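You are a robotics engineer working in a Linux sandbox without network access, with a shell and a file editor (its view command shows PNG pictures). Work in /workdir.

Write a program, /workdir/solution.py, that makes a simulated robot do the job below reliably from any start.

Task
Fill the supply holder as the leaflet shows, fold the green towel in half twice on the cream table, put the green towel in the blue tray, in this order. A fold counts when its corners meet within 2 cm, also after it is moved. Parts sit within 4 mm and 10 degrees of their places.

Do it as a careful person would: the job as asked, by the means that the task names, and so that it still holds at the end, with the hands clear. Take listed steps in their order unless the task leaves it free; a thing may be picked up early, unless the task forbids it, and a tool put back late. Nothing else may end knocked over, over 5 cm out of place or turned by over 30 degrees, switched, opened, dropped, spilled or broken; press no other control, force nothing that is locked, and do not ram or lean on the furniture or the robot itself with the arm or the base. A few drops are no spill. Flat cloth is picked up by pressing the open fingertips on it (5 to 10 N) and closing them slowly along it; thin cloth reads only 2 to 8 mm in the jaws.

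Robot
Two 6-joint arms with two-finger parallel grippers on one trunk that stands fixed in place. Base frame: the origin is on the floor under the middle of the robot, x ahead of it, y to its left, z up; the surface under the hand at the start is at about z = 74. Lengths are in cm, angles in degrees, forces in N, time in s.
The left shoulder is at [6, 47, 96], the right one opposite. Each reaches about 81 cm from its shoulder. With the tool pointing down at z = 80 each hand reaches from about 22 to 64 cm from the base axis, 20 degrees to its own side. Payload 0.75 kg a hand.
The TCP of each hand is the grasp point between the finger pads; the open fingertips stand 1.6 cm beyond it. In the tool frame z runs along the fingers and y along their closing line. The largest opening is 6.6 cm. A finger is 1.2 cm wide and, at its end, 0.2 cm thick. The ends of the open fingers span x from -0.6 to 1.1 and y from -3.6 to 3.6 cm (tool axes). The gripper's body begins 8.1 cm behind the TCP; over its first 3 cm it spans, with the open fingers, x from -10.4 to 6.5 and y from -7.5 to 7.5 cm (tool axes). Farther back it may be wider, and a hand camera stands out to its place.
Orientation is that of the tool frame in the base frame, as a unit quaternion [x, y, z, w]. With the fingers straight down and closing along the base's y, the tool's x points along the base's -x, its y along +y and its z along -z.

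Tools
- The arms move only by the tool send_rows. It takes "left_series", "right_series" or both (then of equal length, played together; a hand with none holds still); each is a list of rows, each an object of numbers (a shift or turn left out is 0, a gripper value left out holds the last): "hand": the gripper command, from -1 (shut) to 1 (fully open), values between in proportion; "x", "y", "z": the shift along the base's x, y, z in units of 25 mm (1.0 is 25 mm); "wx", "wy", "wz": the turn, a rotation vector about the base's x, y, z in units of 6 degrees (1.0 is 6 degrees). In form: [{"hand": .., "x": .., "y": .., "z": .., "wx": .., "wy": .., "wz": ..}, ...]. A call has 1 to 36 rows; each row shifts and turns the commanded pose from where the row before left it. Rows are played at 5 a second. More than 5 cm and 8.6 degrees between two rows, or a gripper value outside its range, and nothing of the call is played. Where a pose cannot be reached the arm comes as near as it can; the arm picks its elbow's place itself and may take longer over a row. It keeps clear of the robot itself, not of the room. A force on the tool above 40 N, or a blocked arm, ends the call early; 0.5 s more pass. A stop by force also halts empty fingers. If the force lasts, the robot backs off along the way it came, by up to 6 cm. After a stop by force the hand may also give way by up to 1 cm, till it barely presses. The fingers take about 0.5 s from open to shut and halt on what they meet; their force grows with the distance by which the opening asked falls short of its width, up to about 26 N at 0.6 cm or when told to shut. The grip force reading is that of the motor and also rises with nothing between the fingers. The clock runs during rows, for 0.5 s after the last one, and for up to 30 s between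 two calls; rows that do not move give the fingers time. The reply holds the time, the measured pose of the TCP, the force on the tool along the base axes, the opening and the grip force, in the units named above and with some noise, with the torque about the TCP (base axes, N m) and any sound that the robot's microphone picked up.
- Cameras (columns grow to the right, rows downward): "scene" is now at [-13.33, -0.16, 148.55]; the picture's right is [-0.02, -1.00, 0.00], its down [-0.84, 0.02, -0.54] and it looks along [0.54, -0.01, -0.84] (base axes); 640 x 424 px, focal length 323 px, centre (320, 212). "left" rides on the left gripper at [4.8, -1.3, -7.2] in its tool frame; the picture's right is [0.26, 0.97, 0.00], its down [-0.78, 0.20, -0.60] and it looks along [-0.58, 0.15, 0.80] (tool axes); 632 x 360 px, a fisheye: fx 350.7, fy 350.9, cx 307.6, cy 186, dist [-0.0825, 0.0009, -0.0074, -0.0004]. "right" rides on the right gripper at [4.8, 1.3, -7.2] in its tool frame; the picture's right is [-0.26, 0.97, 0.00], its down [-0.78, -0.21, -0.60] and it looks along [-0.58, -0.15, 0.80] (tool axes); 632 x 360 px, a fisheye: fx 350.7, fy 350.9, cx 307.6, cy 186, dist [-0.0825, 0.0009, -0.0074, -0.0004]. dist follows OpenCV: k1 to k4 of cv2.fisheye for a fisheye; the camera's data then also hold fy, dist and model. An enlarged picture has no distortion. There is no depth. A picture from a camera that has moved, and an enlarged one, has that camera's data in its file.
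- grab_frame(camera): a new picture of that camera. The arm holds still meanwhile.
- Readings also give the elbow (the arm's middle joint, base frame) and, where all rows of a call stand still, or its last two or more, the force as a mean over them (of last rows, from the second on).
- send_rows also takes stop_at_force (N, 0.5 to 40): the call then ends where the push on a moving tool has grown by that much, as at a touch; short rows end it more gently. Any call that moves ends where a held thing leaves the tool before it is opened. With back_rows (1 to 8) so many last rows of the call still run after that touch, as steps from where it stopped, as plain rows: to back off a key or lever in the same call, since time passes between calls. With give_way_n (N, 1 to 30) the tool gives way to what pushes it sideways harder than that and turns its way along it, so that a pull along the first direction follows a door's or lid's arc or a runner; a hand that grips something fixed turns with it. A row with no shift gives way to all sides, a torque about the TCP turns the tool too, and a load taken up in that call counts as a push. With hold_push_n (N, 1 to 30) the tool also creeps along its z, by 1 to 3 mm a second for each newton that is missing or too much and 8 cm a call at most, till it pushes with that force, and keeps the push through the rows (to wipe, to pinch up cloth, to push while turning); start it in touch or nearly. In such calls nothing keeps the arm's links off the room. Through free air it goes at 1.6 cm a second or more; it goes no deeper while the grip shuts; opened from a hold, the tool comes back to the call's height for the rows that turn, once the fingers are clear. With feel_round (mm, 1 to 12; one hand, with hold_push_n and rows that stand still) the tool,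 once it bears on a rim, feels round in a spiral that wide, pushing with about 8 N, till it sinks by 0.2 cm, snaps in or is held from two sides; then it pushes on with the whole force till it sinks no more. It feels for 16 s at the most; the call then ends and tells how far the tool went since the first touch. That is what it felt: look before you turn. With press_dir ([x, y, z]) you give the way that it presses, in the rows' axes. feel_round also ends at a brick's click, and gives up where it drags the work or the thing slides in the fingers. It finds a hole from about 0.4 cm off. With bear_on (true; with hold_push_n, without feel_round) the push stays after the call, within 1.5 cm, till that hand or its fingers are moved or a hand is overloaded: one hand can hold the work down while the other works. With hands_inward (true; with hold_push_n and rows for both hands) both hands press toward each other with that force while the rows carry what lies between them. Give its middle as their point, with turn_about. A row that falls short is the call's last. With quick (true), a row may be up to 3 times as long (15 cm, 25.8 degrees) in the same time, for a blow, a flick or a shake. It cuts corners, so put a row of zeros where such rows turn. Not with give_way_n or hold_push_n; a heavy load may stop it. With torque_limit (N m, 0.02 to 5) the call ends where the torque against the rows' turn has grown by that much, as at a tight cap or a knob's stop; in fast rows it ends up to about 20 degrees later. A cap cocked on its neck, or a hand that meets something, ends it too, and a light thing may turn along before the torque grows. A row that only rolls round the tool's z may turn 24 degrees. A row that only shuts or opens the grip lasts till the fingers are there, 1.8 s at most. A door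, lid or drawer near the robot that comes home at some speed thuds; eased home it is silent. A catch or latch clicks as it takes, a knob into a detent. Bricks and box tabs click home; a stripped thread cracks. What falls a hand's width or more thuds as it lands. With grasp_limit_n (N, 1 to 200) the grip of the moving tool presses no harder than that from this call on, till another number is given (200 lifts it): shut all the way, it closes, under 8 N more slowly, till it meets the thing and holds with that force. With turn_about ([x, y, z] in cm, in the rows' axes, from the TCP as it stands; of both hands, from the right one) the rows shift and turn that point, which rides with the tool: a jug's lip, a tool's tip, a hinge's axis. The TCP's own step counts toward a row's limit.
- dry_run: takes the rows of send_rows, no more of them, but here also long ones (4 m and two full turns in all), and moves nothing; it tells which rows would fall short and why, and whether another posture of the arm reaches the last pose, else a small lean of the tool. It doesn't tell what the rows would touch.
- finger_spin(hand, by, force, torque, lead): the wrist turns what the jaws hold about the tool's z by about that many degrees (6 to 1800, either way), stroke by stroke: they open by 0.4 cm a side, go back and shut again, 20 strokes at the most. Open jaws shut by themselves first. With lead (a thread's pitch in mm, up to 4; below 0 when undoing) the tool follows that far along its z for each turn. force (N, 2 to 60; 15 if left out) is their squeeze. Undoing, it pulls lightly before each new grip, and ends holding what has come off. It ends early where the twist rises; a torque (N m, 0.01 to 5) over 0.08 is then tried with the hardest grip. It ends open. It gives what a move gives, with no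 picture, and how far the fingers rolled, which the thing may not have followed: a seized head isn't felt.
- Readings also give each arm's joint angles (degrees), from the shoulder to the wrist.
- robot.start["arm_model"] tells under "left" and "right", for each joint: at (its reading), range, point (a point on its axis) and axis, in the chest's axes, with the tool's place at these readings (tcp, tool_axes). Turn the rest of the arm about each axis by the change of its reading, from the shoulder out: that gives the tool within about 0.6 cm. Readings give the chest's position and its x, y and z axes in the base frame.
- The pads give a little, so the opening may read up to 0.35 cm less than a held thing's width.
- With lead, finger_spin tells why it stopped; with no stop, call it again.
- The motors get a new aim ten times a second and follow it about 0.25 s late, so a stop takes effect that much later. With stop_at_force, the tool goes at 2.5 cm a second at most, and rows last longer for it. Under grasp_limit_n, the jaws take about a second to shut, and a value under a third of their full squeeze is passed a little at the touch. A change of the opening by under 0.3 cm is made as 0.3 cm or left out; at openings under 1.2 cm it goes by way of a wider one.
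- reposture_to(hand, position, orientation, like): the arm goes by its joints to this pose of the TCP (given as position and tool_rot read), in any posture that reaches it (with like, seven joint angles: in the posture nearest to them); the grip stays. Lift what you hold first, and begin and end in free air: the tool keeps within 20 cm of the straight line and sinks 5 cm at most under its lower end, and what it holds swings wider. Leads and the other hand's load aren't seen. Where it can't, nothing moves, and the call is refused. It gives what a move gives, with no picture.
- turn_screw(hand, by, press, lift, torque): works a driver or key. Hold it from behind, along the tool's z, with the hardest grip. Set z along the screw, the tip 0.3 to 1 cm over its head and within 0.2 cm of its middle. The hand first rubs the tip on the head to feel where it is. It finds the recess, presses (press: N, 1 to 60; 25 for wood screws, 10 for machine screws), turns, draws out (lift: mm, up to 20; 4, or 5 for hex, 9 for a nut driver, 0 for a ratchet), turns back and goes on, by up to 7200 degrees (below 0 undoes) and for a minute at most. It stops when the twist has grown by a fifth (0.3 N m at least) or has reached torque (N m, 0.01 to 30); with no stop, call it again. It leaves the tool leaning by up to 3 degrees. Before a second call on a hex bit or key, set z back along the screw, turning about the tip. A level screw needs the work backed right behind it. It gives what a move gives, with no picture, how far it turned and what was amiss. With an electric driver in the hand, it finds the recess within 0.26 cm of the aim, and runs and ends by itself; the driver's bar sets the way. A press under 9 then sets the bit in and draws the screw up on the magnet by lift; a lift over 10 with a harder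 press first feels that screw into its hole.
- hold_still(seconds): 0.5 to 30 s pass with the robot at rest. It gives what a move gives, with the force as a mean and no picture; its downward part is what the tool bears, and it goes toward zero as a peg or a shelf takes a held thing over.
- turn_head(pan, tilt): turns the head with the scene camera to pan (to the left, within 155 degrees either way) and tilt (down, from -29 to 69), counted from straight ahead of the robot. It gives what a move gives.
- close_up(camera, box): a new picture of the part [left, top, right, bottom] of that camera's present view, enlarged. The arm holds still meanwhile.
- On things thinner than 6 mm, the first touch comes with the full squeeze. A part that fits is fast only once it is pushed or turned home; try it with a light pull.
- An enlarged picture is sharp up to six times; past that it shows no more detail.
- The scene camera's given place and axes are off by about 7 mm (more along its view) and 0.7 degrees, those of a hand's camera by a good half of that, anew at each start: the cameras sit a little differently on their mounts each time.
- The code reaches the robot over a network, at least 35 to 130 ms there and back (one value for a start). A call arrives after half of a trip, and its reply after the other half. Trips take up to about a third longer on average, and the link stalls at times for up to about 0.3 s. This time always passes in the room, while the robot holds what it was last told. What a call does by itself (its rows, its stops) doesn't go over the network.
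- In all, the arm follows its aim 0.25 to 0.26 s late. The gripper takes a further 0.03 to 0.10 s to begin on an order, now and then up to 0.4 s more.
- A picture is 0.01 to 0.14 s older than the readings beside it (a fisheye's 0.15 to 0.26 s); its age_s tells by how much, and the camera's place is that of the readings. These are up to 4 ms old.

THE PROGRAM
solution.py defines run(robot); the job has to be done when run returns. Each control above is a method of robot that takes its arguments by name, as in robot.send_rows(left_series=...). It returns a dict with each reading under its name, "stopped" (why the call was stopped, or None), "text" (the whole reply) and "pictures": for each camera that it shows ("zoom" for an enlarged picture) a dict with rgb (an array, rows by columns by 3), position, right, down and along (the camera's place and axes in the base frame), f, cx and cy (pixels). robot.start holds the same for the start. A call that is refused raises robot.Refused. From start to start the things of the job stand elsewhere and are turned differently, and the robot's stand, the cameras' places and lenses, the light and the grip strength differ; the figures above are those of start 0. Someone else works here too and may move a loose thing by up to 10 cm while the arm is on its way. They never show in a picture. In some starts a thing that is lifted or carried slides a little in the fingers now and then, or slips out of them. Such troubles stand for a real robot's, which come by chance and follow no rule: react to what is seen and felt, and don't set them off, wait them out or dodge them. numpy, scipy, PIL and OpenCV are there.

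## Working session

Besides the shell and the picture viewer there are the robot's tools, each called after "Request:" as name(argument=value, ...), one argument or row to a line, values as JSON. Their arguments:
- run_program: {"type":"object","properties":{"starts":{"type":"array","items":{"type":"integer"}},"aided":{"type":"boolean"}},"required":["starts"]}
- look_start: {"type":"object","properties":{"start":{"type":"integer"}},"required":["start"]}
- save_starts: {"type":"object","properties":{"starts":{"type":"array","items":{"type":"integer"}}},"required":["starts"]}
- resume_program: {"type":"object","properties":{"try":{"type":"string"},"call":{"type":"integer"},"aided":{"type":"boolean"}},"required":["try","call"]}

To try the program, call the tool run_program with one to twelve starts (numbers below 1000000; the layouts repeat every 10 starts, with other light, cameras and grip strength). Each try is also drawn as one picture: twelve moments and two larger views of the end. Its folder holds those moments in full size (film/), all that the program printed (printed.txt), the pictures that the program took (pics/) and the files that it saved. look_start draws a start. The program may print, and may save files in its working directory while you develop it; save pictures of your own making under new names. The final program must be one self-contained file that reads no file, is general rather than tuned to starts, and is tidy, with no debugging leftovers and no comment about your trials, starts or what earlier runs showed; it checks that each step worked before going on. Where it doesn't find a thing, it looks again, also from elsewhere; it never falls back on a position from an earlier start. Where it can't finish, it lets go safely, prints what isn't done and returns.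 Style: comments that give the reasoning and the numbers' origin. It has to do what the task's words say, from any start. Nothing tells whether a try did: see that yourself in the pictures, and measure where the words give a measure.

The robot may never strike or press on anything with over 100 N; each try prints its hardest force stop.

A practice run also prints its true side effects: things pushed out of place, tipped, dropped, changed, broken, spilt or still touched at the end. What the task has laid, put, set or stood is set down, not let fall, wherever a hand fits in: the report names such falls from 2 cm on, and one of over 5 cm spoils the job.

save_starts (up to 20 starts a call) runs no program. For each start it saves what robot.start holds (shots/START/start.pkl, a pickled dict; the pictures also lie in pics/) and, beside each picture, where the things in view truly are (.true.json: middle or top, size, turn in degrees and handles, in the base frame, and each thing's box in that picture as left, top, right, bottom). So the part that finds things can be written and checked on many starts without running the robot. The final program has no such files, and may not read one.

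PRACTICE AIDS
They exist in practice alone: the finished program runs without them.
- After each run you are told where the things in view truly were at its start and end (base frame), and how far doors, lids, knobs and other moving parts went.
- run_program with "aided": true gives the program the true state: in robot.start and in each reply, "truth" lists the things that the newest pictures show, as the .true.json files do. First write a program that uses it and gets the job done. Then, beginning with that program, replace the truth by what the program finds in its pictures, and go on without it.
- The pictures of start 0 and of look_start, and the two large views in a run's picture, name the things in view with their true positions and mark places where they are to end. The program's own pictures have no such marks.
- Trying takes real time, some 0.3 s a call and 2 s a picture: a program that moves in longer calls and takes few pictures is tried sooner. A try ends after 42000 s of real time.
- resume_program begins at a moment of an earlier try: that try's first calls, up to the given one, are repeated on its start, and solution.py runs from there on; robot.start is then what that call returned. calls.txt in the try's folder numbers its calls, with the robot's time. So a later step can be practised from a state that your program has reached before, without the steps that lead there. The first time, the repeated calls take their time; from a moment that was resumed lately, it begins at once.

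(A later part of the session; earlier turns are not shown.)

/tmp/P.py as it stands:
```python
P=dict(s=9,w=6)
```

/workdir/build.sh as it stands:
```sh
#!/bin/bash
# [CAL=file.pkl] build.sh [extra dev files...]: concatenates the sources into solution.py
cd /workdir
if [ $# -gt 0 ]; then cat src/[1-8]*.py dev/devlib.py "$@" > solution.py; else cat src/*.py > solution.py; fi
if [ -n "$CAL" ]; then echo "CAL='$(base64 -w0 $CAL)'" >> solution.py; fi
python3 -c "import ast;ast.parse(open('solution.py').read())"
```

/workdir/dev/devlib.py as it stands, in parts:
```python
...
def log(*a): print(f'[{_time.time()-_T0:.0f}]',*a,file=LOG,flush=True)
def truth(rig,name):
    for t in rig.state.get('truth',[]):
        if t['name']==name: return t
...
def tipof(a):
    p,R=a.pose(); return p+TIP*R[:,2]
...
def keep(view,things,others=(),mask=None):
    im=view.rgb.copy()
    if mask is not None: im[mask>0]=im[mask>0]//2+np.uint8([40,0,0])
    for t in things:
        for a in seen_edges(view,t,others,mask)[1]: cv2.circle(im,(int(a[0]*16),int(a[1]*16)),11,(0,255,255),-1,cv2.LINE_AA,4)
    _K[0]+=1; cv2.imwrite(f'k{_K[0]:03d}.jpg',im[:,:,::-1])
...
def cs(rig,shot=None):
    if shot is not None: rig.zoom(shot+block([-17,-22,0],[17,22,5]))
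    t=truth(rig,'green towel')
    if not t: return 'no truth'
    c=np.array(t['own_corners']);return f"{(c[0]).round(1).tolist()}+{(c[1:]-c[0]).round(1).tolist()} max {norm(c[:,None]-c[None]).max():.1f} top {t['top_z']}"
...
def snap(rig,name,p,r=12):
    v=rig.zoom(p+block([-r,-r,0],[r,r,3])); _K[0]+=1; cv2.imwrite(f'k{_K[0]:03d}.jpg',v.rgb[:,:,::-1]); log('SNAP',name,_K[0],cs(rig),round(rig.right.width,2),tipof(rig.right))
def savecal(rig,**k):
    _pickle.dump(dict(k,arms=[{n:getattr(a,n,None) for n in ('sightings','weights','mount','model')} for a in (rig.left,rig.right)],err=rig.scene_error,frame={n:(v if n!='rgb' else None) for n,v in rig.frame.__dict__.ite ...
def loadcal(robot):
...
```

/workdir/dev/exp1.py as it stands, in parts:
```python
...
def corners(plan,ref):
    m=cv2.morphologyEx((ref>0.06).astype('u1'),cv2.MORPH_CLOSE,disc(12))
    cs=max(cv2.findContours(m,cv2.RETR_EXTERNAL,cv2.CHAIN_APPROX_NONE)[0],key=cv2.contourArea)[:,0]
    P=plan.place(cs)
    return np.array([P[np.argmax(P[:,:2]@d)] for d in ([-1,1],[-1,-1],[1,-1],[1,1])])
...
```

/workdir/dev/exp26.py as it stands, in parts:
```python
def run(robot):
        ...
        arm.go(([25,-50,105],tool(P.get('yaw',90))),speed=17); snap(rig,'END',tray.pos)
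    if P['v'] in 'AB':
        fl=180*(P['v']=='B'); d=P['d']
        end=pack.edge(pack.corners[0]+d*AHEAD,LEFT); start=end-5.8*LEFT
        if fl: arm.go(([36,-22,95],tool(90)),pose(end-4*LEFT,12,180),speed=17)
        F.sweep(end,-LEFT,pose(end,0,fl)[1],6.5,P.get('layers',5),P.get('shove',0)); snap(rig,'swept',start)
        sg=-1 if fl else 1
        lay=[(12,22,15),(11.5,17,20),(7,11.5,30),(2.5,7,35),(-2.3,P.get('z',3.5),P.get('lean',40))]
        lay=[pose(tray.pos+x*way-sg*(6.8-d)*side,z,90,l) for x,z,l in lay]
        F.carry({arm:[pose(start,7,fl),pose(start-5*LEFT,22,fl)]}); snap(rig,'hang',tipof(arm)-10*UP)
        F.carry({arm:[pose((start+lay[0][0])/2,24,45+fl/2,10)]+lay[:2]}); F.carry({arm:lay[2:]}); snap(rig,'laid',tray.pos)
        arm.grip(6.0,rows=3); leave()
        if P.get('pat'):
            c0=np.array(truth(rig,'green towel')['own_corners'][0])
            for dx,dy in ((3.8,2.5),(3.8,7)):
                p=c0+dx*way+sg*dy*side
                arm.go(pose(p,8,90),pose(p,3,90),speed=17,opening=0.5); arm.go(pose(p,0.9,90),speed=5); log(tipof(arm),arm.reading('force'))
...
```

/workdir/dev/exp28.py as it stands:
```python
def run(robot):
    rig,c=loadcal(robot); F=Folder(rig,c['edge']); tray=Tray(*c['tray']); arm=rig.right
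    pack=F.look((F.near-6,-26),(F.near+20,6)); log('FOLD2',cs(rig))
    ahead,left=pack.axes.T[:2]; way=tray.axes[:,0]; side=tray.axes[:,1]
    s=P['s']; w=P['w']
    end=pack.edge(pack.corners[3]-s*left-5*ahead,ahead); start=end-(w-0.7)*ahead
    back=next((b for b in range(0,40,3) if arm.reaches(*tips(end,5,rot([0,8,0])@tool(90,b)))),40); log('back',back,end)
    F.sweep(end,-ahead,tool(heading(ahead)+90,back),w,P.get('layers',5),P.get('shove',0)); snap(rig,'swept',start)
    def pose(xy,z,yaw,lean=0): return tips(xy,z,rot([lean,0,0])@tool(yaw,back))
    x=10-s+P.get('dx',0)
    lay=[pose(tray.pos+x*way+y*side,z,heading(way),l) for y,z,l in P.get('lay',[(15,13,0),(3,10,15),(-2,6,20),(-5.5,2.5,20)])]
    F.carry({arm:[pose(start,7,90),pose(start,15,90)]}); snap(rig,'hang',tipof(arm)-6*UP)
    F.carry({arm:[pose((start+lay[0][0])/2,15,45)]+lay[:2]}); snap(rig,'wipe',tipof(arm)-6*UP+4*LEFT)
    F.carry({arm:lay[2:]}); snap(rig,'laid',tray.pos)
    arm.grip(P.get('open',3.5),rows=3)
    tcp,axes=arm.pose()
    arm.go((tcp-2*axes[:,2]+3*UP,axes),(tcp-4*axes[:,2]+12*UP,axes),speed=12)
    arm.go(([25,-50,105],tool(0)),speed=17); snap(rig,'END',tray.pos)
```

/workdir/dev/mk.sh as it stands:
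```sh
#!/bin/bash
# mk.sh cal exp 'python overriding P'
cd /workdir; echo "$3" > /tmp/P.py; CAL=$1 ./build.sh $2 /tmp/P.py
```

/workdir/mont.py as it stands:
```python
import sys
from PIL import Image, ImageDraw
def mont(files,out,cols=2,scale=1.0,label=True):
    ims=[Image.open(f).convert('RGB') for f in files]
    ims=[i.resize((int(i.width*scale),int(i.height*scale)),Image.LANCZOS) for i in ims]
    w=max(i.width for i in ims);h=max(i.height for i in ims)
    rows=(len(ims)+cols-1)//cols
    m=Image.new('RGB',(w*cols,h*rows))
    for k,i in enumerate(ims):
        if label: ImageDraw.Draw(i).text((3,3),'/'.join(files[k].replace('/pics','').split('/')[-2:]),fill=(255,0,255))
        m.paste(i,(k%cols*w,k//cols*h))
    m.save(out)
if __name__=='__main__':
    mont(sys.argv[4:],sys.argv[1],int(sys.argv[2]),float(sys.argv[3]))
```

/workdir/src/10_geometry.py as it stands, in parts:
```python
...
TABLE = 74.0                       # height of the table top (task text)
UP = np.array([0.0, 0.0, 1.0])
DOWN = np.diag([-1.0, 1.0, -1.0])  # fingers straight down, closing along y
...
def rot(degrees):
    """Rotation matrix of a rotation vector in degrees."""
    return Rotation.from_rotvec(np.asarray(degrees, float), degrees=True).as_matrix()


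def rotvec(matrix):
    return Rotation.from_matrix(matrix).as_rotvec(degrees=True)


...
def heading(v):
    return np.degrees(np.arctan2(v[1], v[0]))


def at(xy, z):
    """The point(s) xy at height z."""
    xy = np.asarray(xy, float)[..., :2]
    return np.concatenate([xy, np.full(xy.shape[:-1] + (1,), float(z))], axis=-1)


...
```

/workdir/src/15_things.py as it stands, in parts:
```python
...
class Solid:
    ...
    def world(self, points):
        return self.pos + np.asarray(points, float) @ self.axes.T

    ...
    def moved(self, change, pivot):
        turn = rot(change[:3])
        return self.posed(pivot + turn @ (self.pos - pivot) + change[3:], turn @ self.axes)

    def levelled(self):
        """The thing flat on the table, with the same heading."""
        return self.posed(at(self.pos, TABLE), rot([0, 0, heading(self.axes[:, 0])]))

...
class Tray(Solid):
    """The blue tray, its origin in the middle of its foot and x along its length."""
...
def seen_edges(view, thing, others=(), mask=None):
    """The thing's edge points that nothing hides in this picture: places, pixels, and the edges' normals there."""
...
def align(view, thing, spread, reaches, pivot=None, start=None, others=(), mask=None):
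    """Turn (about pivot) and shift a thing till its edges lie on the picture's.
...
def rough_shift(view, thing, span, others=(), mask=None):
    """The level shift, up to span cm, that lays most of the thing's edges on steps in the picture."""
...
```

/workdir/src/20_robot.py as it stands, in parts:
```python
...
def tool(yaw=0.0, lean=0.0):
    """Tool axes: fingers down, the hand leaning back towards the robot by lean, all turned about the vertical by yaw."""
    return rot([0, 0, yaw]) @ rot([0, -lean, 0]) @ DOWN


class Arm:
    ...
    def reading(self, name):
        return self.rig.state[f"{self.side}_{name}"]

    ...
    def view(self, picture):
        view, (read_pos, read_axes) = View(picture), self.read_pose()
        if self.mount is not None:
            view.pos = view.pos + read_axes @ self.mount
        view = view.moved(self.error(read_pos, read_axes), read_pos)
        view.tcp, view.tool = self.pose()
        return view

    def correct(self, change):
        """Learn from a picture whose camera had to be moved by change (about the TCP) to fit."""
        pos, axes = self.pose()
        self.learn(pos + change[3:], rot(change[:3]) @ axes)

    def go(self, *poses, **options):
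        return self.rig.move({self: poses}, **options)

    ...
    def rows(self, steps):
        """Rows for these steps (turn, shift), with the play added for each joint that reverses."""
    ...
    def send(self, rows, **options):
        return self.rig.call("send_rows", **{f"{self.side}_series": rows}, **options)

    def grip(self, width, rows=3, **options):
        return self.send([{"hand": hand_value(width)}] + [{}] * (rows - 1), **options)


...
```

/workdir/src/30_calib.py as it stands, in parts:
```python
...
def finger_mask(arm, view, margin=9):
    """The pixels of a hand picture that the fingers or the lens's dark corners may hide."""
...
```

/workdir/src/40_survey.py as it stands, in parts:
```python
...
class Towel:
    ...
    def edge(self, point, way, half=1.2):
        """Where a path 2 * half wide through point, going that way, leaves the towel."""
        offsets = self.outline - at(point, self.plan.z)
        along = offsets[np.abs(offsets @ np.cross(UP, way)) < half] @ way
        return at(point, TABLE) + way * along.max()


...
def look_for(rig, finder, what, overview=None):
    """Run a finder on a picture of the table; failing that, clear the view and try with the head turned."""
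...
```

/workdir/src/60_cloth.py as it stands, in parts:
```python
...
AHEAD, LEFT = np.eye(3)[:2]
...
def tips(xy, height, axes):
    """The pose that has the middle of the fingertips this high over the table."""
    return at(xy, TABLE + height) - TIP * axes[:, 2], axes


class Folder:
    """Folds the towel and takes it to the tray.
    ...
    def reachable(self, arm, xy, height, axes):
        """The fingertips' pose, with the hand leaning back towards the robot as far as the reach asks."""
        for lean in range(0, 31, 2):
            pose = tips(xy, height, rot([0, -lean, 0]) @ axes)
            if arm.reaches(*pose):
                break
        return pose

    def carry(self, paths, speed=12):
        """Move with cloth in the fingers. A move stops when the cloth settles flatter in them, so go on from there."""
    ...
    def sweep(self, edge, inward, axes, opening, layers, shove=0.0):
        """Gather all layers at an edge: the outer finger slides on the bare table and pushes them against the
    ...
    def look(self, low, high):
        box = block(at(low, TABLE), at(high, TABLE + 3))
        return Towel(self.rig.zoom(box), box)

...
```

```bash
cd /workdir && d=$(ls -d runs/* | tail -1); echo $d; cut -c1-220 $d/log.txt | grep -v carried; python3 mont.py pics/a.png 3 0.8 $d/k*.jpg
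```

```text
runs/048_start101
[2] FOLD2 [31.3, 0.6, 74.2]+[[0.0, -0.8, 0.3], [0.4, -0.9, 0.6], [0.3, -1.4, -0.1]] max 1.4 top 76.5
[2] back 0 [46.49 -7.9  74.  ]
[86]   level [(array([0.2 , 0.02, 0.53]), array([ 0.23, -1.07, -0.15]), [-2.6, -2.1, 17.0], [-0.28, -0.26, -0.1])]
[159]   shut [(array([43.  , -7.65, 74.62]), 0.32, array([ 5.5 ,  2.48, 89.96]))]
[162] SNAP swept 1 [31.1, -1.6, 74.2]+[[0.2, -0.8, 0.2], [0.8, -1.0, 0.4], [0.4, -1.4, -0.1]] max 1.5 top 78.2 0.32 [43.   -7.65 74.62]
[230] SNAP hang 2 [38.7, 0.1, 78.9]+[[-0.5, -1.4, -0.3], [-1.5, -1.4, 0.9], [4.0, -3.6, -3.8]] max 7.6 top 92.3 0.3 [41.28 -7.88 88.98]
[283] SNAP wipe 3 [55.4, -23.3, 77.5]+[[-1.4, 0.7, -0.1], [-1.1, -0.4, 0.4], [-4.1, 2.6, -2.9]] max 5.7 top 87.4 0.3 [ 47.1  -29.47  84.66]
[300] SNAP laid 4 [55.4, -29.0, 74.5]+[[-1.4, 0.5, 0.3], [-1.0, -0.6, 0.4], [-3.9, 3.5, 0.0]] max 5.2 top 79.5 0.3 [ 47.2  -37.89  76.82]
[333] SNAP END 5 [55.4, -28.6, 74.5]+[[-1.4, 0.5, 0.3], [-0.9, -0.5, 0.5], [-3.7, 3.2, 0.0]] max 4.9 top 78.3 3.51 [ 25.41 -50.06 104.32]
```

View /workdir/pics/a.png

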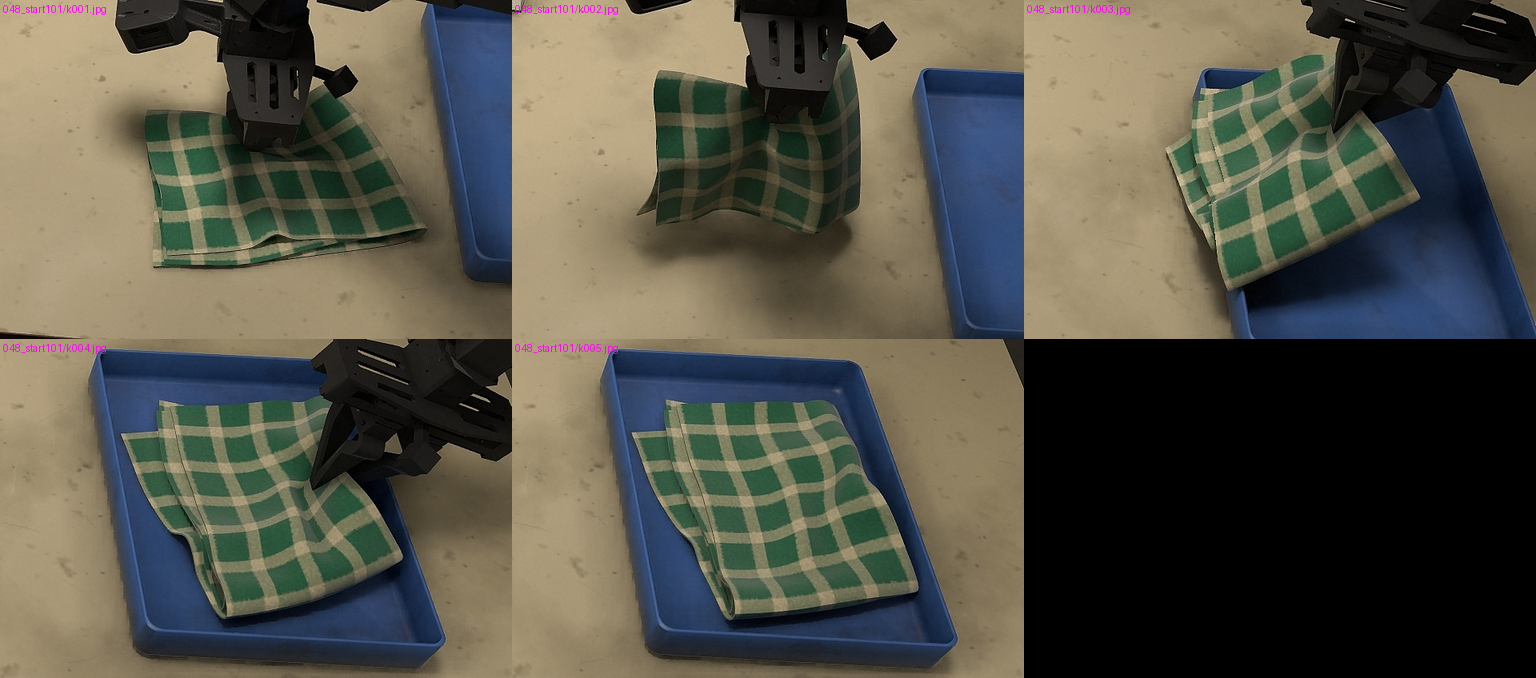

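```bash
cd /workdir && sed -i 's/end=pack.edge(pack.corners\[3\]-s\*left-5\*ahead,ahead);/end=pack.edge(pack.corners[0]-s*left+5*ahead,-ahead)+P.get("deep",14.0)*ahead;/' dev/exp28.py && dev/mk.sh runs/038_start101/cal.pkl dev/exp28.py "P=dict(s=9,w=6.6,shove=1.0)"
```

```text
(no output)
```

Request:
resume_program(
  try="038_start101",
  call=52,
  aided=true,
)

```text
start 101: the program ran to its end; ended at 118 s after 19 calls; force stops 0; side effects: none; picture: runs/049_start101/film.png
truly, at the start (base frame, cm): green wire spool middle [42.2, 47.9, 75.5], turned -106.0 degrees; red wire spool middle [43.5, 39.5, 75.5], turned 169.0 degrees; black wire spool middle [41.1, 29.8, 75.5], turned 156.0 degrees; glue bottle middle [32.7, 34.9, 77.9], turned -107.0 degrees; blue fuse jar middle [29.2, 43.0, 76.1], turned 176.0 degrees; yellow grease pot middle [32.2, 53.2, 75.6], turned 138.0 degrees; green towel middle [50.4, 0.6, 74.1], its own corners [[35.0, 20.6, 74.1], [37.2, -19.4, 74.1], [64.9, -19.0, 74.1], [62.7, 21.1, 74.1]], 100% lying open; cream table top [60.0, 1.5, 74.0], turned -90.0 degrees; towel tray top [45.0, -33.0, 74.4], turned -90.0 degrees; leaflet middle [76.0, 32.2, 87.3], turned -95.0 degrees; blue tray middle [45.0, -33.0, 75.7], turned -90.0 degrees
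truly, at the end (base frame, cm): green wire spool middle [42.2, 47.9, 75.5], turned -106.0 degrees; red wire spool middle [43.5, 39.5, 75.5], turned 169.0 degrees; black wire spool middle [41.1, 29.8, 75.5], turned 156.0 degrees; glue bottle middle [32.7, 34.9, 77.9], turned -107.0 degrees; blue fuse jar middle [29.2, 43.0, 76.1], turned 176.0 degrees; yellow grease pot middle [32.2, 53.2, 75.6], turned 138.0 degrees; green towel middle [45.6, -35.5, 75.3], its own corners [[54.5, -30.8, 74.5], [55.8, -30.9, 74.9], [53.8, -29.8, 75.1], [54.6, -29.6, 74.5]], 26% lying open; cream table top [60.0, 1.5, 74.0], turned -90.0 degrees; towel tray top [45.2, -33.8, 74.4], turned -88.0 degrees; blue tray middle [45.2, -33.8, 75.7], turned -88.0 degrees
```

```bash
cd /workdir && d=$(ls -d runs/* | tail -1); echo $d; cut -c1-220 $d/log.txt | grep -v carried; python3 mont.py pics/a.png 3 0.8 $d/k*.jpg
```

```text
runs/049_start101
[1] FOLD2 [31.3, 0.6, 74.2]+[[0.0, -0.8, 0.3], [0.4, -0.9, 0.6], [0.3, -1.4, -0.1]] max 1.4 top 76.5
[1] back 0 [45.71 -7.69 74.  ]
[19]   level [(array([ 0.15, -0.  ,  0.56]), array([-0.21, -0.48,  0.05]), [-5.3, -4.8, 17.4], [-0.2, -0.34, -0.11])]
[56]   shut [(array([40.87, -7.5 , 74.66]), 0.87, array([ 5.57,  2.79, 89.53]))]
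[59] SNAP swept 1 [31.7, 0.6, 74.2]+[[-0.2, -0.8, 0.3], [0.0, -1.2, 0.5], [0.3, -1.4, -0.1]] max 1.4 top 78.8 0.87 [40.87 -7.5  74.66]
[145] SNAP hang 2 [44.6, -2.1, 78.9]+[[-2.1, -0.1, 0.1], [-5.4, 0.3, 0.4], [-1.4, -0.8, -1.5]] max 5.4 top 92.5 0.34 [39.86 -7.62 88.98]
[284] SNAP wipe 3 [54.5, -29.5, 74.5]+[[0.5, 1.6, 1.6], [-0.7, 3.4, 1.8], [-0.2, 3.6, 1.5]] max 3.9 top 88.0 0.34 [ 47.16 -29.4   84.59]
[340] SNAP laid 4 [54.5, -30.8, 74.5]+[[1.3, -0.2, 0.4], [-0.8, 0.9, 0.6], [0.1, 1.1, 0.0]] max 2.4 top 80.1 0.34 [ 47.12 -37.9   76.75]
[427] SNAP END 5 [54.5, -30.8, 74.5]+[[1.3, -0.1, 0.4], [-0.7, 1.0, 0.6], [0.1, 1.2, 0.0]] max 2.3 top 78.4 3.53 [ 25.39 -50.07 104.3 ]
```

View /workdir/pics/a.png

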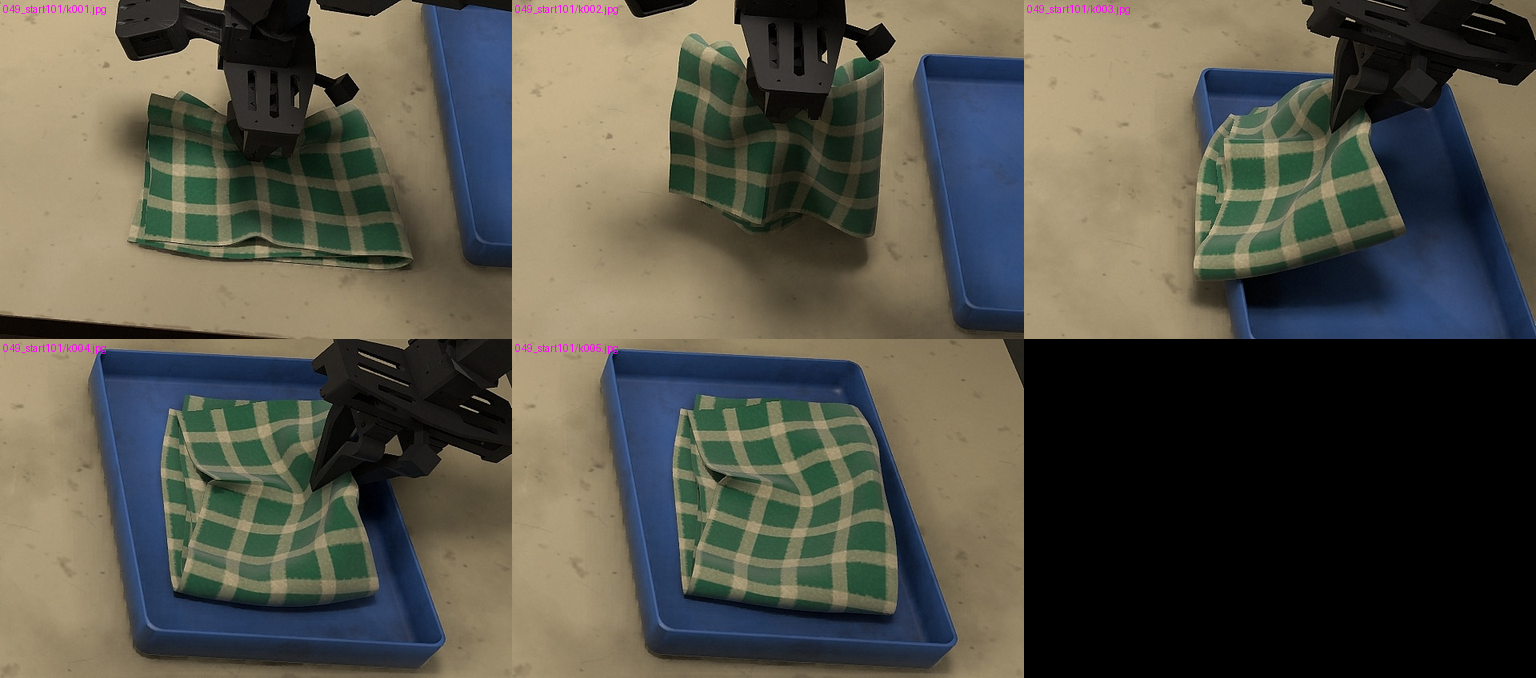

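```bash
cd /workdir; cat dev/exp27.py; for n in 043 044 045 046; do echo == $n; grep -E "SNAP|shut|FOLD" runs/${n}_start101/log.txt | cut -c1-170; tail -3 runs/${n}_start101/solution.py | head -2 | cut -c1-100; done; python3 mont.py pics/a.png 4 0.6 runs/043_start101/k*.jpg runs/04[456]_start101/k004.jpg
```

```text
def run(robot):
    rig,c=loadcal(robot); F=Folder(rig,c['edge']); arm=rig.right
    def pose(xy,z,lean=0): return F.reachable(arm,xy,z,rot([-lean,0,0])@DOWN)
    def sweep(edge,opening,gap,drag,layers=5):
        inward=-LEFT; across=np.cross(inward,UP); gaps=np.linspace(opening,0,12)
        tilts=np.minimum(np.degrees(np.arctan2(layers*LAYER,gaps)),8)
        F.touch_down({arm:(edge+inward*(opening/2-gap),rot(across*tilts[0])@pose(edge,0)[1])},opening)
        turns=np.diff(tilts)[:,None]*across
        F.close([arm],opening,np.hstack([turns,inward*(opening/22+np.array(drag+[0]*(11-len(drag))))[:,None]+np.cross(np.radians(turns),UP*TIP)]))
    for opening,gap,drag,lift in P:
        pack=F.look((F.near-6,-26),(F.near+20,8)); log('STATE',cs(rig))
        end=pack.edge(pack.corners[0]+3*AHEAD,LEFT)
        sweep(end,opening,gap,drag); s=tipof(arm)
        if lift: F.carry({arm:[pose(s,7),pose(s-5*LEFT,22)]}); F.carry({arm:[pose(s-11*LEFT,17),pose(s-7*LEFT,11.5,15),pose(s-3*LEFT,7,25)]})
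        F.carry({arm:[pose(s+1.5*lift*LEFT,3.2,25)]}); arm.grip(6.0,rows=3)
        tcp,axes=arm.pose(); arm.go((tcp-3*axes[:,2]+4*UP,axes),([34,-22,92],DOWN),speed=17)
        log('DID',opening,gap,drag,lift)
    F.look((F.near-6,-26),(F.near+20,8)); log('STATE',cs(rig))
== 043
[57]   shut [(array([35.01, -3.04, 74.65]), 0.74, array([-4.94, -1.73,  0.36]))]
[144]   shut [(array([35.73, -4.48, 74.59]), 0.84, array([-4.87, -1.49,  0.4 ]))]
[244]   shut [(array([35.29, -4.07, 74.64]), 0.86, array([-4.52, -1.26,  0.86]))]
[353]   shut [(array([36.36, -4.48, 74.58]), 0.65, array([-4.91, -1.39,  0.5 ]))]
    F.look((F.near-6,-26),(F.near+20,8)); log('STATE',cs(rig))
P=[(6.5,0.7,[],0),(6.5,0.7,[],0),(6.5,0.7,[.5,.5,.5],0),(6.5,.7,[],1)]
== 044
[1] FOLD2 [31.3, 0.6, 74.2]+[[0.0, -0.8, 0.3], [0.4, -0.9, 0.6], [0.3, -1.4, -0.1]] max 1.4 top 76.5
[62]   shut [(array([34.89, -4.34, 74.62]), 0.86, array([-5.08, -1.37,  1.09]))]
[63] SNAP swept 1 [31.6, -4.7, 74.9]+[[-0.1, 0.2, 0.3], [0.3, 0.2, 0.8], [0.0, 0.2, -0.8]] max 1.6 top 77.5 0.86 [34.89 -4.34 74.62]
[85] SNAP hang 2 [32.2, -11.4, 94.7]+[[-0.1, 0.3, 0.3], [0.4, 0.4, 0.7], [-0.1, 0.0, -0.9]] max 1.7 top 97.1 0.78 [ 35.37 -10.83  94.25]
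[161] SNAP laid 3 [42.1, -39.8, 78.1]+[[-0.5, -0.1, 0.2], [-0.8, 0.3, 0.5], [0.6, -0.2, -0.6]] max 1.8 top 80.0 0.67 [ 43.82 -36.21  78.2 ]
[196] SNAP END 4 [36.8, -39.0, 74.5]+[[0.4, -0.2, 0.2], [0.4, 0.6, 0.5], [2.0, -0.2, 0.0]] max 2.0 top 77.4 6.04 [ 25.25 -49.61 103.97]
        arm.grip(3.0,rows=3); P['yaw']=0; leave()
P=dict(v='A',d=3,shove=1.5)
== 045
[1] FOLD2 [31.3, 0.6, 74.2]+[[0.0, -0.8, 0.3], [0.4, -0.9, 0.6], [0.3, -1.4, -0.1]] max 1.4 top 76.5
[82]   shut [(array([36.38, -4.12, 74.58]), 0.82, array([-4.23, -1.61,  1.19]))]
[83] SNAP swept 1 [32.0, -3.5, 74.2]+[[0.1, 0.5, 1.4], [0.1, 0.4, 2.0], [-0.3, 0.1, -0.1]] max 2.2 top 78.1 0.82 [36.38 -4.12 74.58]
[116] SNAP hang 2 [32.4, -10.4, 94.2]+[[0.2, 0.4, 1.3], [0.1, 0.2, 1.9], [-0.2, -0.1, -0.4]] max 2.3 top 97.3 0.7 [ 36.75 -10.97  94.2 ]
[214] SNAP laid 3 [41.9, -40.2, 77.6]+[[-0.9, -0.1, 0.8], [-1.4, 0.2, 1.3], [0.3, 0.0, -0.5]] max 2.5 top 80.6 0.49 [ 43.91 -34.92  78.26]
[254] SNAP END 4 [36.8, -39.6, 74.5]+[[0.6, -0.2, 0.8], [0.7, 0.2, 0.9], [1.5, 0.2, 0.0]] max 1.5 top 77.4 6.0 [ 25.36 -49.59 103.95]
        arm.grip(3.0,rows=3); P['yaw']=0; leave()
P=dict(v='A',d=4.5,shove=1.5)
== 046
[1] FOLD2 [31.3, 0.6, 74.2]+[[0.0, -0.8, 0.3], [0.4, -0.9, 0.6], [0.3, -1.4, -0.1]] max 1.4 top 76.5
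[77]   shut [(array([35.  , -5.14, 74.64]), 0.84, array([-4.97, -1.47,  0.67]))]
[79] SNAP swept 1 [31.5, -5.3, 74.2]+[[0.2, 0.4, 0.6], [0.3, 0.3, 1.7], [0.0, -0.1, -0.1]] max 1.9 top 77.6 0.84 [35.   -5.14 74.64]
[109] SNAP hang 2 [32.2, -11.1, 94.4]+[[-0.2, 0.3, 0.4], [0.2, 0.4, 1.3], [-0.2, -0.1, -0.8]] max 2.2 top 97.2 0.72 [ 35.42 -10.8   94.29]
[181] SNAP laid 3 [42.1, -40.1, 77.9]+[[-0.9, 0.1, 0.0], [-1.1, 0.2, 0.5], [0.6, -0.1, -0.5]] max 2.0 top 80.3 0.63 [ 43.85 -36.27  78.27]
[211] SNAP END 4 [36.9, -39.5, 74.5]+[[0.3, -0.3, 0.2], [0.3, 0.5, 0.2], [1.7, -0.1, 0.0]] max 1.7 top 77.2 5.97 [ 25.12 -49.56 104.01]
        arm.grip(3.0,rows=3); P['yaw']=0; leave()
P=dict(v='A',d=3,shove=2.4)Traceback (most recent call last):
  File "/workdir/mont.py", line 14, in <module>
    mont(sys.argv[4:],sys.argv[1],int(sys.argv[2]),float(sys.argv[3]))
    ~~~~^^^^^^^^^^^^^^^^^^^^^^^^^^^^^^^^^^^^^^^^^^^^^^^^^^^^^^^^^^^^^^
  File "/workdir/mont.py", line 4, in mont
    ims=[Image.open(f).convert('RGB') for f in files]
         ~~~~~~~~~~^^^
    fp = builtins.open(filename, "rb")
FileNotFoundError: [Errno 2] No such file or directory: 'runs/043_start101/k*.jpg'
```

View /workdir/pics/a.png

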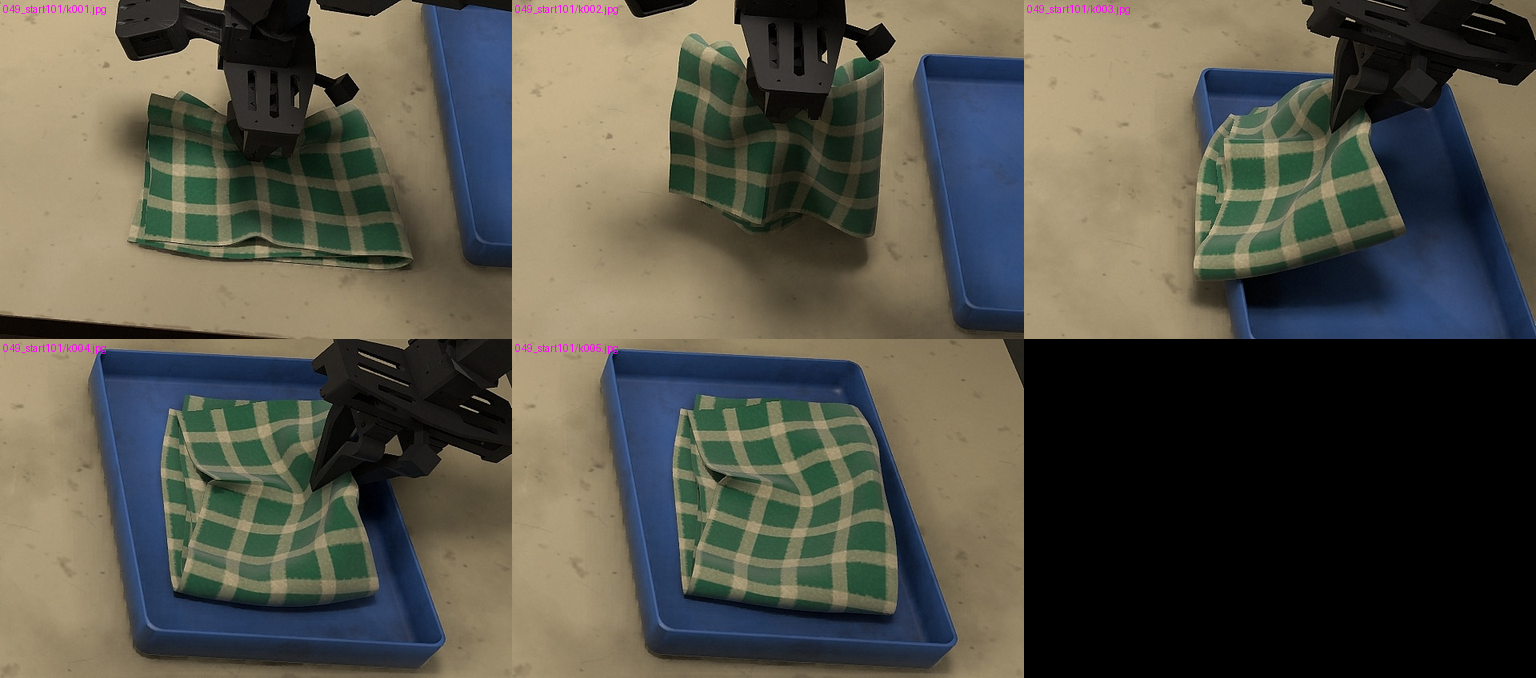

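```bash
cd /workdir && grep -E "STATE|DID" runs/043_start101/log.txt | cut -c1-170; ls runs/043_start101/pics; python3 mont.py pics/a.png 4 0.6 runs/044_start101/k00[1-4].jpg runs/043_start101/pics/*zoom.png
```

```text
[1] STATE [31.3, 0.6, 74.2]+[[0.0, -0.8, 0.3], [0.4, -0.9, 0.6], [0.3, -1.4, -0.1]] max 1.4 top 76.5
[96] DID 6.5 0.7 [] 0
[97] STATE [31.6, -2.1, 74.3]+[[-0.1, 0.4, 0.8], [0.3, 0.3, 1.4], [0.7, -1.2, -0.2]] max 2.2 top 76.6
[187] DID 6.5 0.7 [] 0
[188] STATE [31.9, 0.6, 74.1]+[[-0.1, -0.4, 0.2], [0.1, -0.7, 0.7], [-0.3, -1.5, 0.0]] max 1.5 top 76.5
[285] DID 6.5 0.7 [0.5, 0.5, 0.5] 0
[286] STATE [31.1, -1.8, 74.3]+[[0.5, 0.7, 1.4], [0.9, 0.5, 1.7], [0.5, -0.3, -0.2]] max 2.1 top 76.7
[437] DID 6.5 0.7 [] 1
[438] STATE [31.4, 3.0, 74.1]+[[1.3, -0.1, 0.9], [1.5, -0.2, 1.1], [0.8, -0.4, 0.0]] max 1.9 top 76.5
067_zoom.json
067_zoom.png
068_zoom.json
068_zoom.png
081_zoom.json
081_zoom.png
094_zoom.json
094_zoom.png
107_zoom.json
107_zoom.png
122_zoom.json
122_zoom.png
```

View /workdir/pics/a.png

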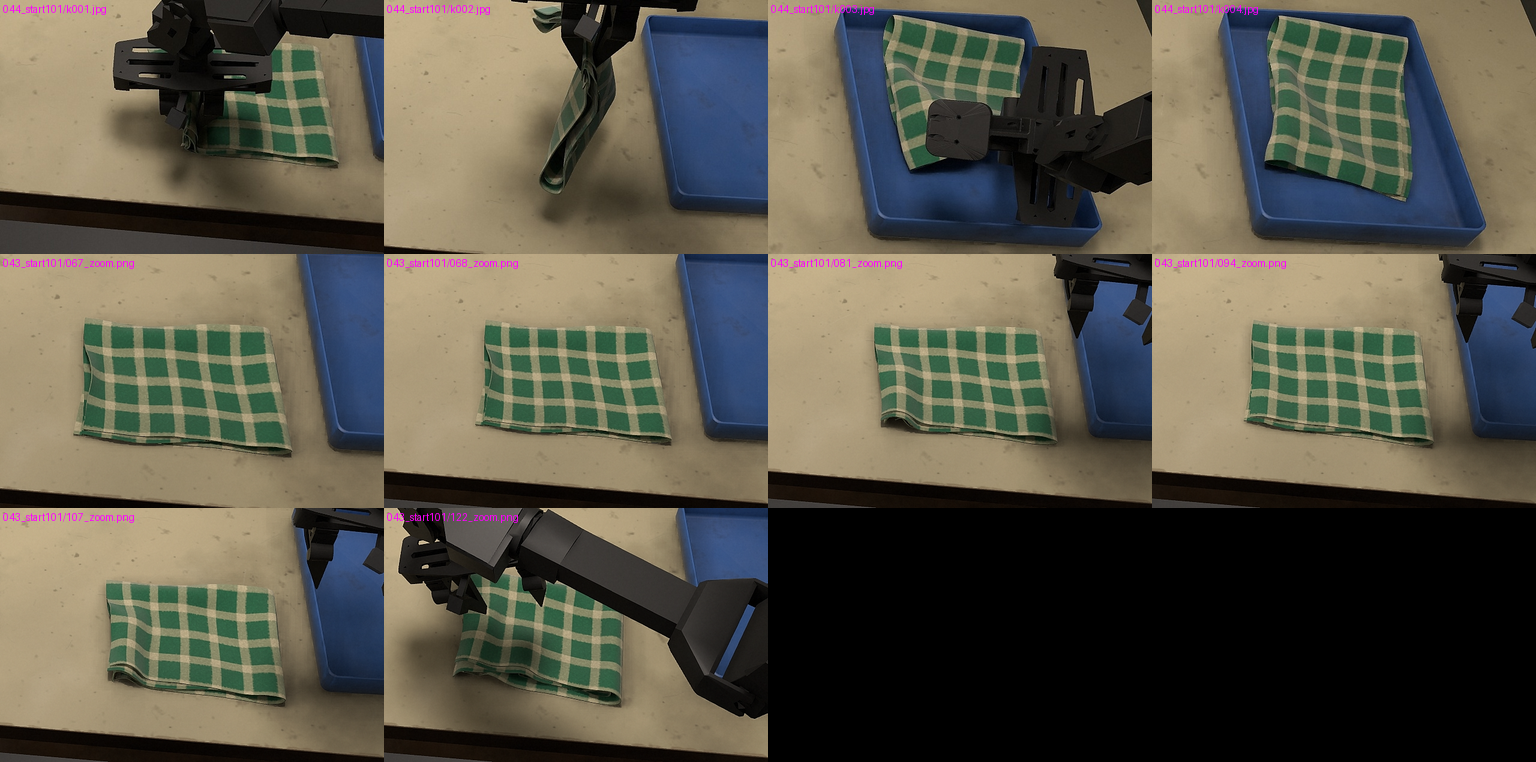

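```bash
cd /workdir && sed -i "s/lay=\[pose(tray.pos+x\*way-sg/lay=[pose(tray.pos+(x+P.get('dx',0))*way-sg/" dev/exp26.py && dev/mk.sh runs/038_start101/cal.pkl dev/exp26.py "P=dict(v='B',d=3,shove=1.5,dx=-2)"
```

```text
(no output)
```

Request:
resume_program(
  try="038_start101",
  call=52,
  aided=true,
)

```text
start 101: the program ran to its end; ended at 123 s after 19 calls; force stops 0; side effects: none; picture: runs/050_start101/film.png
truly, at the start (base frame, cm): green wire spool middle [42.2, 47.9, 75.5], turned -106.0 degrees; red wire spool middle [43.5, 39.5, 75.5], turned 169.0 degrees; black wire spool middle [41.1, 29.8, 75.5], turned 156.0 degrees; glue bottle middle [32.7, 34.9, 77.9], turned -107.0 degrees; blue fuse jar middle [29.2, 43.0, 76.1], turned 176.0 degrees; yellow grease pot middle [32.2, 53.2, 75.6], turned 138.0 degrees; green towel middle [50.4, 0.6, 74.1], its own corners [[35.0, 20.6, 74.1], [37.2, -19.4, 74.1], [64.9, -19.0, 74.1], [62.7, 21.1, 74.1]], 100% lying open; cream table top [60.0, 1.5, 74.0], turned -90.0 degrees; towel tray top [45.0, -33.0, 74.4], turned -90.0 degrees; leaflet middle [76.0, 32.2, 87.3], turned -95.0 degrees; blue tray middle [45.0, -33.0, 75.7], turned -90.0 degrees
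truly, at the end (base frame, cm): green wire spool middle [42.2, 47.9, 75.5], turned -106.0 degrees; red wire spool middle [43.5, 39.5, 75.5], turned 169.0 degrees; black wire spool middle [41.1, 29.8, 75.5], turned 156.0 degrees; glue bottle middle [32.7, 34.9, 77.9], turned -107.0 degrees; blue fuse jar middle [29.2, 43.0, 76.1], turned 176.0 degrees; yellow grease pot middle [32.2, 53.2, 75.6], turned 138.0 degrees; green towel middle [45.5, -30.7, 76.0], its own corners [[40.5, -26.1, 77.6], [39.9, -26.3, 78.2], [37.7, -26.4, 77.3], [41.3, -26.2, 77.4]], 22% lying open; cream table top [60.0, 1.5, 74.0], turned -90.0 degrees; towel tray top [45.2, -33.8, 74.4], turned -88.0 degrees; blue tray middle [45.2, -33.8, 75.7], turned -88.0 degrees
```

```bash
cd /workdir && d=$(ls -d runs/* | tail -1); echo $d; cut -c1-220 $d/log.txt | grep -v carried; python3 mont.py pics/a.png 4 0.6 $d/k*.jpg
```

```text
runs/050_start101
[2] FOLD2 [31.3, 0.6, 74.2]+[[0.0, -0.8, 0.3], [0.4, -0.9, 0.6], [0.3, -1.4, -0.1]] max 1.4 top 76.5
[104]   level [(array([-0.03, -0.02,  0.54]), array([ 0.47, -0.27,  0.07]), [-2.3, -4.2, 16.6], [0.28, 0.12, 0.15])]
[130]   shut [(array([34.87, -4.33, 74.58]), 0.8, array([   2.84,   -7.55, -178.71]))]
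[132] SNAP swept 1 [31.6, -3.9, 75.5]+[[0.7, 0.4, 0.7], [0.3, -0.4, 2.1], [0.6, 0.2, -1.4]] max 3.6 top 78.6 0.8 [34.87 -4.33 74.58]
[175] SNAP hang 2 [31.8, -9.6, 96.8]+[[0.8, 0.5, 0.7], [0.7, -0.4, 2.3], [0.5, 0.3, -1.1]] max 3.5 top 99.2 0.7 [35.18 -9.82 95.95]
[259] SNAP laid 3 [41.5, -27.1, 79.8]+[[-0.2, -0.8, 0.6], [-2.2, -0.5, 1.3], [0.6, -0.2, -0.9]] max 3.6 top 81.1 0.49 [ 41.96 -28.67  78.39]
[291] SNAP END 4 [40.5, -26.1, 77.6]+[[-0.6, -0.2, 0.6], [-2.8, -0.3, -0.3], [0.8, -0.1, -0.2]] max 3.6 top 78.8 6.0 [ 25.04 -49.5  104.17]
```

View /workdir/pics/a.png

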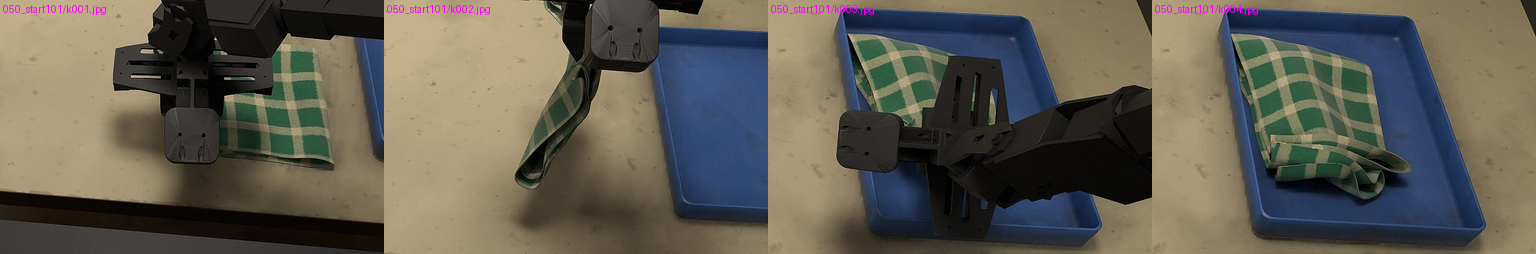

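```bash
cd /workdir && cat > dev/exp29.py <<'E'
def sight_thing(arm,view,thing,span,others=(),extra=0):
    mask=finger_mask(arm,view)|extra
    start=rough_shift(view,thing,span,others,mask)
    change,share=align(view,thing,np.array([1.5,1.5,1.5,.5,.5,.4])*span,(12,8,5,3,2,2),view.tcp,start,others,mask)
    log(' thing',change,round(share,2),len(seen_edges(view,thing,others,mask)[0])); keep(view,[thing.moved(change,view.tcp)],others,mask)
    if share>.4: arm.correct(-change)
FLOOR=Tray.FLOOR
def push(F,rig,edge,inward,w,stroke,force,tilt,gap=0.5):
    arm=rig.right; across=np.cross(inward,UP)
    axes=rot(across*tilt)@F.reachable(arm,edge,3,tool((heading(inward)+90+45)%180-45))[1]
    p=edge+inward*(w/2-gap)
    arm.go(tips(p,9,axes),tips(p,4,axes),speed=17,opening=w); arm.go(tips(p,2.6,axes),speed=8); arm.go(tips(p,1.5,axes),speed=5)
    o=dict(hold_push_n=force,press_dir=[0,0,-1])
    arm.send([{}]*6,bear_on=True,**o); log('  down',tipof(arm)-at(p,TABLE),rotvec(arm.pose()[1]@axes.T),arm.reading('force'),arm.reading('ft_torque'))
    arm.send(arm.rows([np.r_[0,0,0,inward*stroke/8]]*8),**o); log('  slid',tipof(arm)-at(p,TABLE),rotvec(arm.pose()[1]@axes.T),arm.reading('force'))
    tcp,axes=arm.pose(); arm.go((tcp+6*UP,axes),([25,-50,100],tool(90)),speed=17)
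def run(robot):
    rig,c=loadcal(robot); F=Folder(rig,c['edge']); arm=rig.right
    def pose(xy,z,yaw,lean=0): return F.reachable(arm,xy,z,rot([0,-lean,0])@tool(yaw))
    if 'pushes' in P and not P.get('move'): tray=Tray(*c['tray'])
    else:
        arm.go(([25,-50,105],tool(45)),speed=17)
        tray=look_for(rig,find_tray,'tray').levelled(); log('tray',tray.pos,heading(tray.axes[:,0]))
        for z in (14,7):
            arm.go(pose(tray.world([-5,-5,0]),z,90),speed=17); sight_thing(arm,arm.look(),tray,1.2)
        arm.go(([32,-38,98],DOWN),speed=17)
        pack=F.look((F.near-6,-26),(F.near+20,6)); log('FOLD2',cs(rig))
        way,side=tray.axes.T[:2]; d=3
        end=pack.edge(pack.corners[0]+d*AHEAD,LEFT); start=end-5.8*LEFT
        F.sweep(end,-LEFT,pose(end,0,0)[1],6.5,5,1.5)
        lay=[pose(tray.pos+x*way-(6.8-d)*side,z,90,l) for x,z,l in P.get('lay',[(9.5,22,15),(9,17,20),(4.5,11.5,30),(0,7,35),(-4.8,3.5,40)])]
        F.carry({arm:[pose(start,7,0),pose(start-5*LEFT,22,0)]})
        F.carry({arm:[pose((start+lay[0][0])/2,24,45,10)]+lay[:2]}); F.carry({arm:lay[2:]}); snap(rig,'laid',tray.pos)
        savecal(rig,edge=c['edge'],tray=(tray.pos,tray.axes))
        arm.grip(6.0,rows=3); tcp,axes=arm.pose()
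        arm.go((tcp-4*axes[:,2]+3*UP,axes),(tcp-6*axes[:,2]+12*UP,axes),speed=15)
        arm.go(([25,-50,105],tool(90)),speed=17)
    snap(rig,'END',tray.pos)
    for w,stroke,force,tilt in P['pushes']:
        cc=np.array(truth(rig,'green towel')['own_corners']); e=np.r_[cc[:,0].min(),cc[:,1].max()+2.5,TABLE]
        push(F,rig,e,AHEAD,w,stroke,force,tilt); snap(rig,f'PUSH {w} {stroke} {force}',tray.pos); log(truth(rig,'blue tray')['centre'])
E
dev/mk.sh runs/038_start101/cal.pkl dev/exp29.py "P=dict(move=1,pushes=[(4.5,3,6,6)])"
```

```text
(no output)
```

Request:
resume_program(
  try="038_start101",
  call=52,
  aided=true,
)

```text
start 101: the program ran to its end; ended at 139 s after 32 calls; force stops 2, the hardest at 58 N; side effects: none; picture: runs/051_start101/film.png
truly, at the start (base frame, cm): green wire spool middle [42.2, 47.9, 75.5], turned -106.0 degrees; red wire spool middle [43.5, 39.5, 75.5], turned 169.0 degrees; black wire spool middle [41.1, 29.8, 75.5], turned 156.0 degrees; glue bottle middle [32.7, 34.9, 77.9], turned -107.0 degrees; blue fuse jar middle [29.2, 43.0, 76.1], turned 176.0 degrees; yellow grease pot middle [32.2, 53.2, 75.6], turned 138.0 degrees; green towel middle [50.4, 0.6, 74.1], its own corners [[35.0, 20.6, 74.1], [37.2, -19.4, 74.1], [64.9, -19.0, 74.1], [62.7, 21.1, 74.1]], 100% lying open; cream table top [60.0, 1.5, 74.0], turned -90.0 degrees; towel tray top [45.0, -33.0, 74.4], turned -90.0 degrees; leaflet middle [76.0, 32.2, 87.3], turned -95.0 degrees; blue tray middle [45.0, -33.0, 75.7], turned -90.0 degrees
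truly, at the end (base frame, cm): green wire spool middle [42.2, 47.9, 75.5], turned -106.0 degrees; red wire spool middle [43.5, 39.5, 75.5], turned 169.0 degrees; black wire spool middle [41.1, 29.8, 75.5], turned 156.0 degrees; glue bottle middle [32.7, 34.9, 77.9], turned -107.0 degrees; blue fuse jar middle [29.2, 43.0, 76.1], turned 176.0 degrees; yellow grease pot middle [32.2, 53.2, 75.6], turned 138.0 degrees; green towel middle [48.9, -32.8, 75.1], its own corners [[38.8, -39.0, 74.5], [39.1, -39.1, 74.6], [39.2, -38.5, 75.0], [40.5, -38.6, 74.5]], 27% lying open; cream table top [60.0, 1.5, 74.0], turned -90.0 degrees; towel tray top [49.0, -31.7, 74.4], turned -82.0 degrees; blue tray middle [49.0, -31.7, 75.7], turned -82.0 degrees
```

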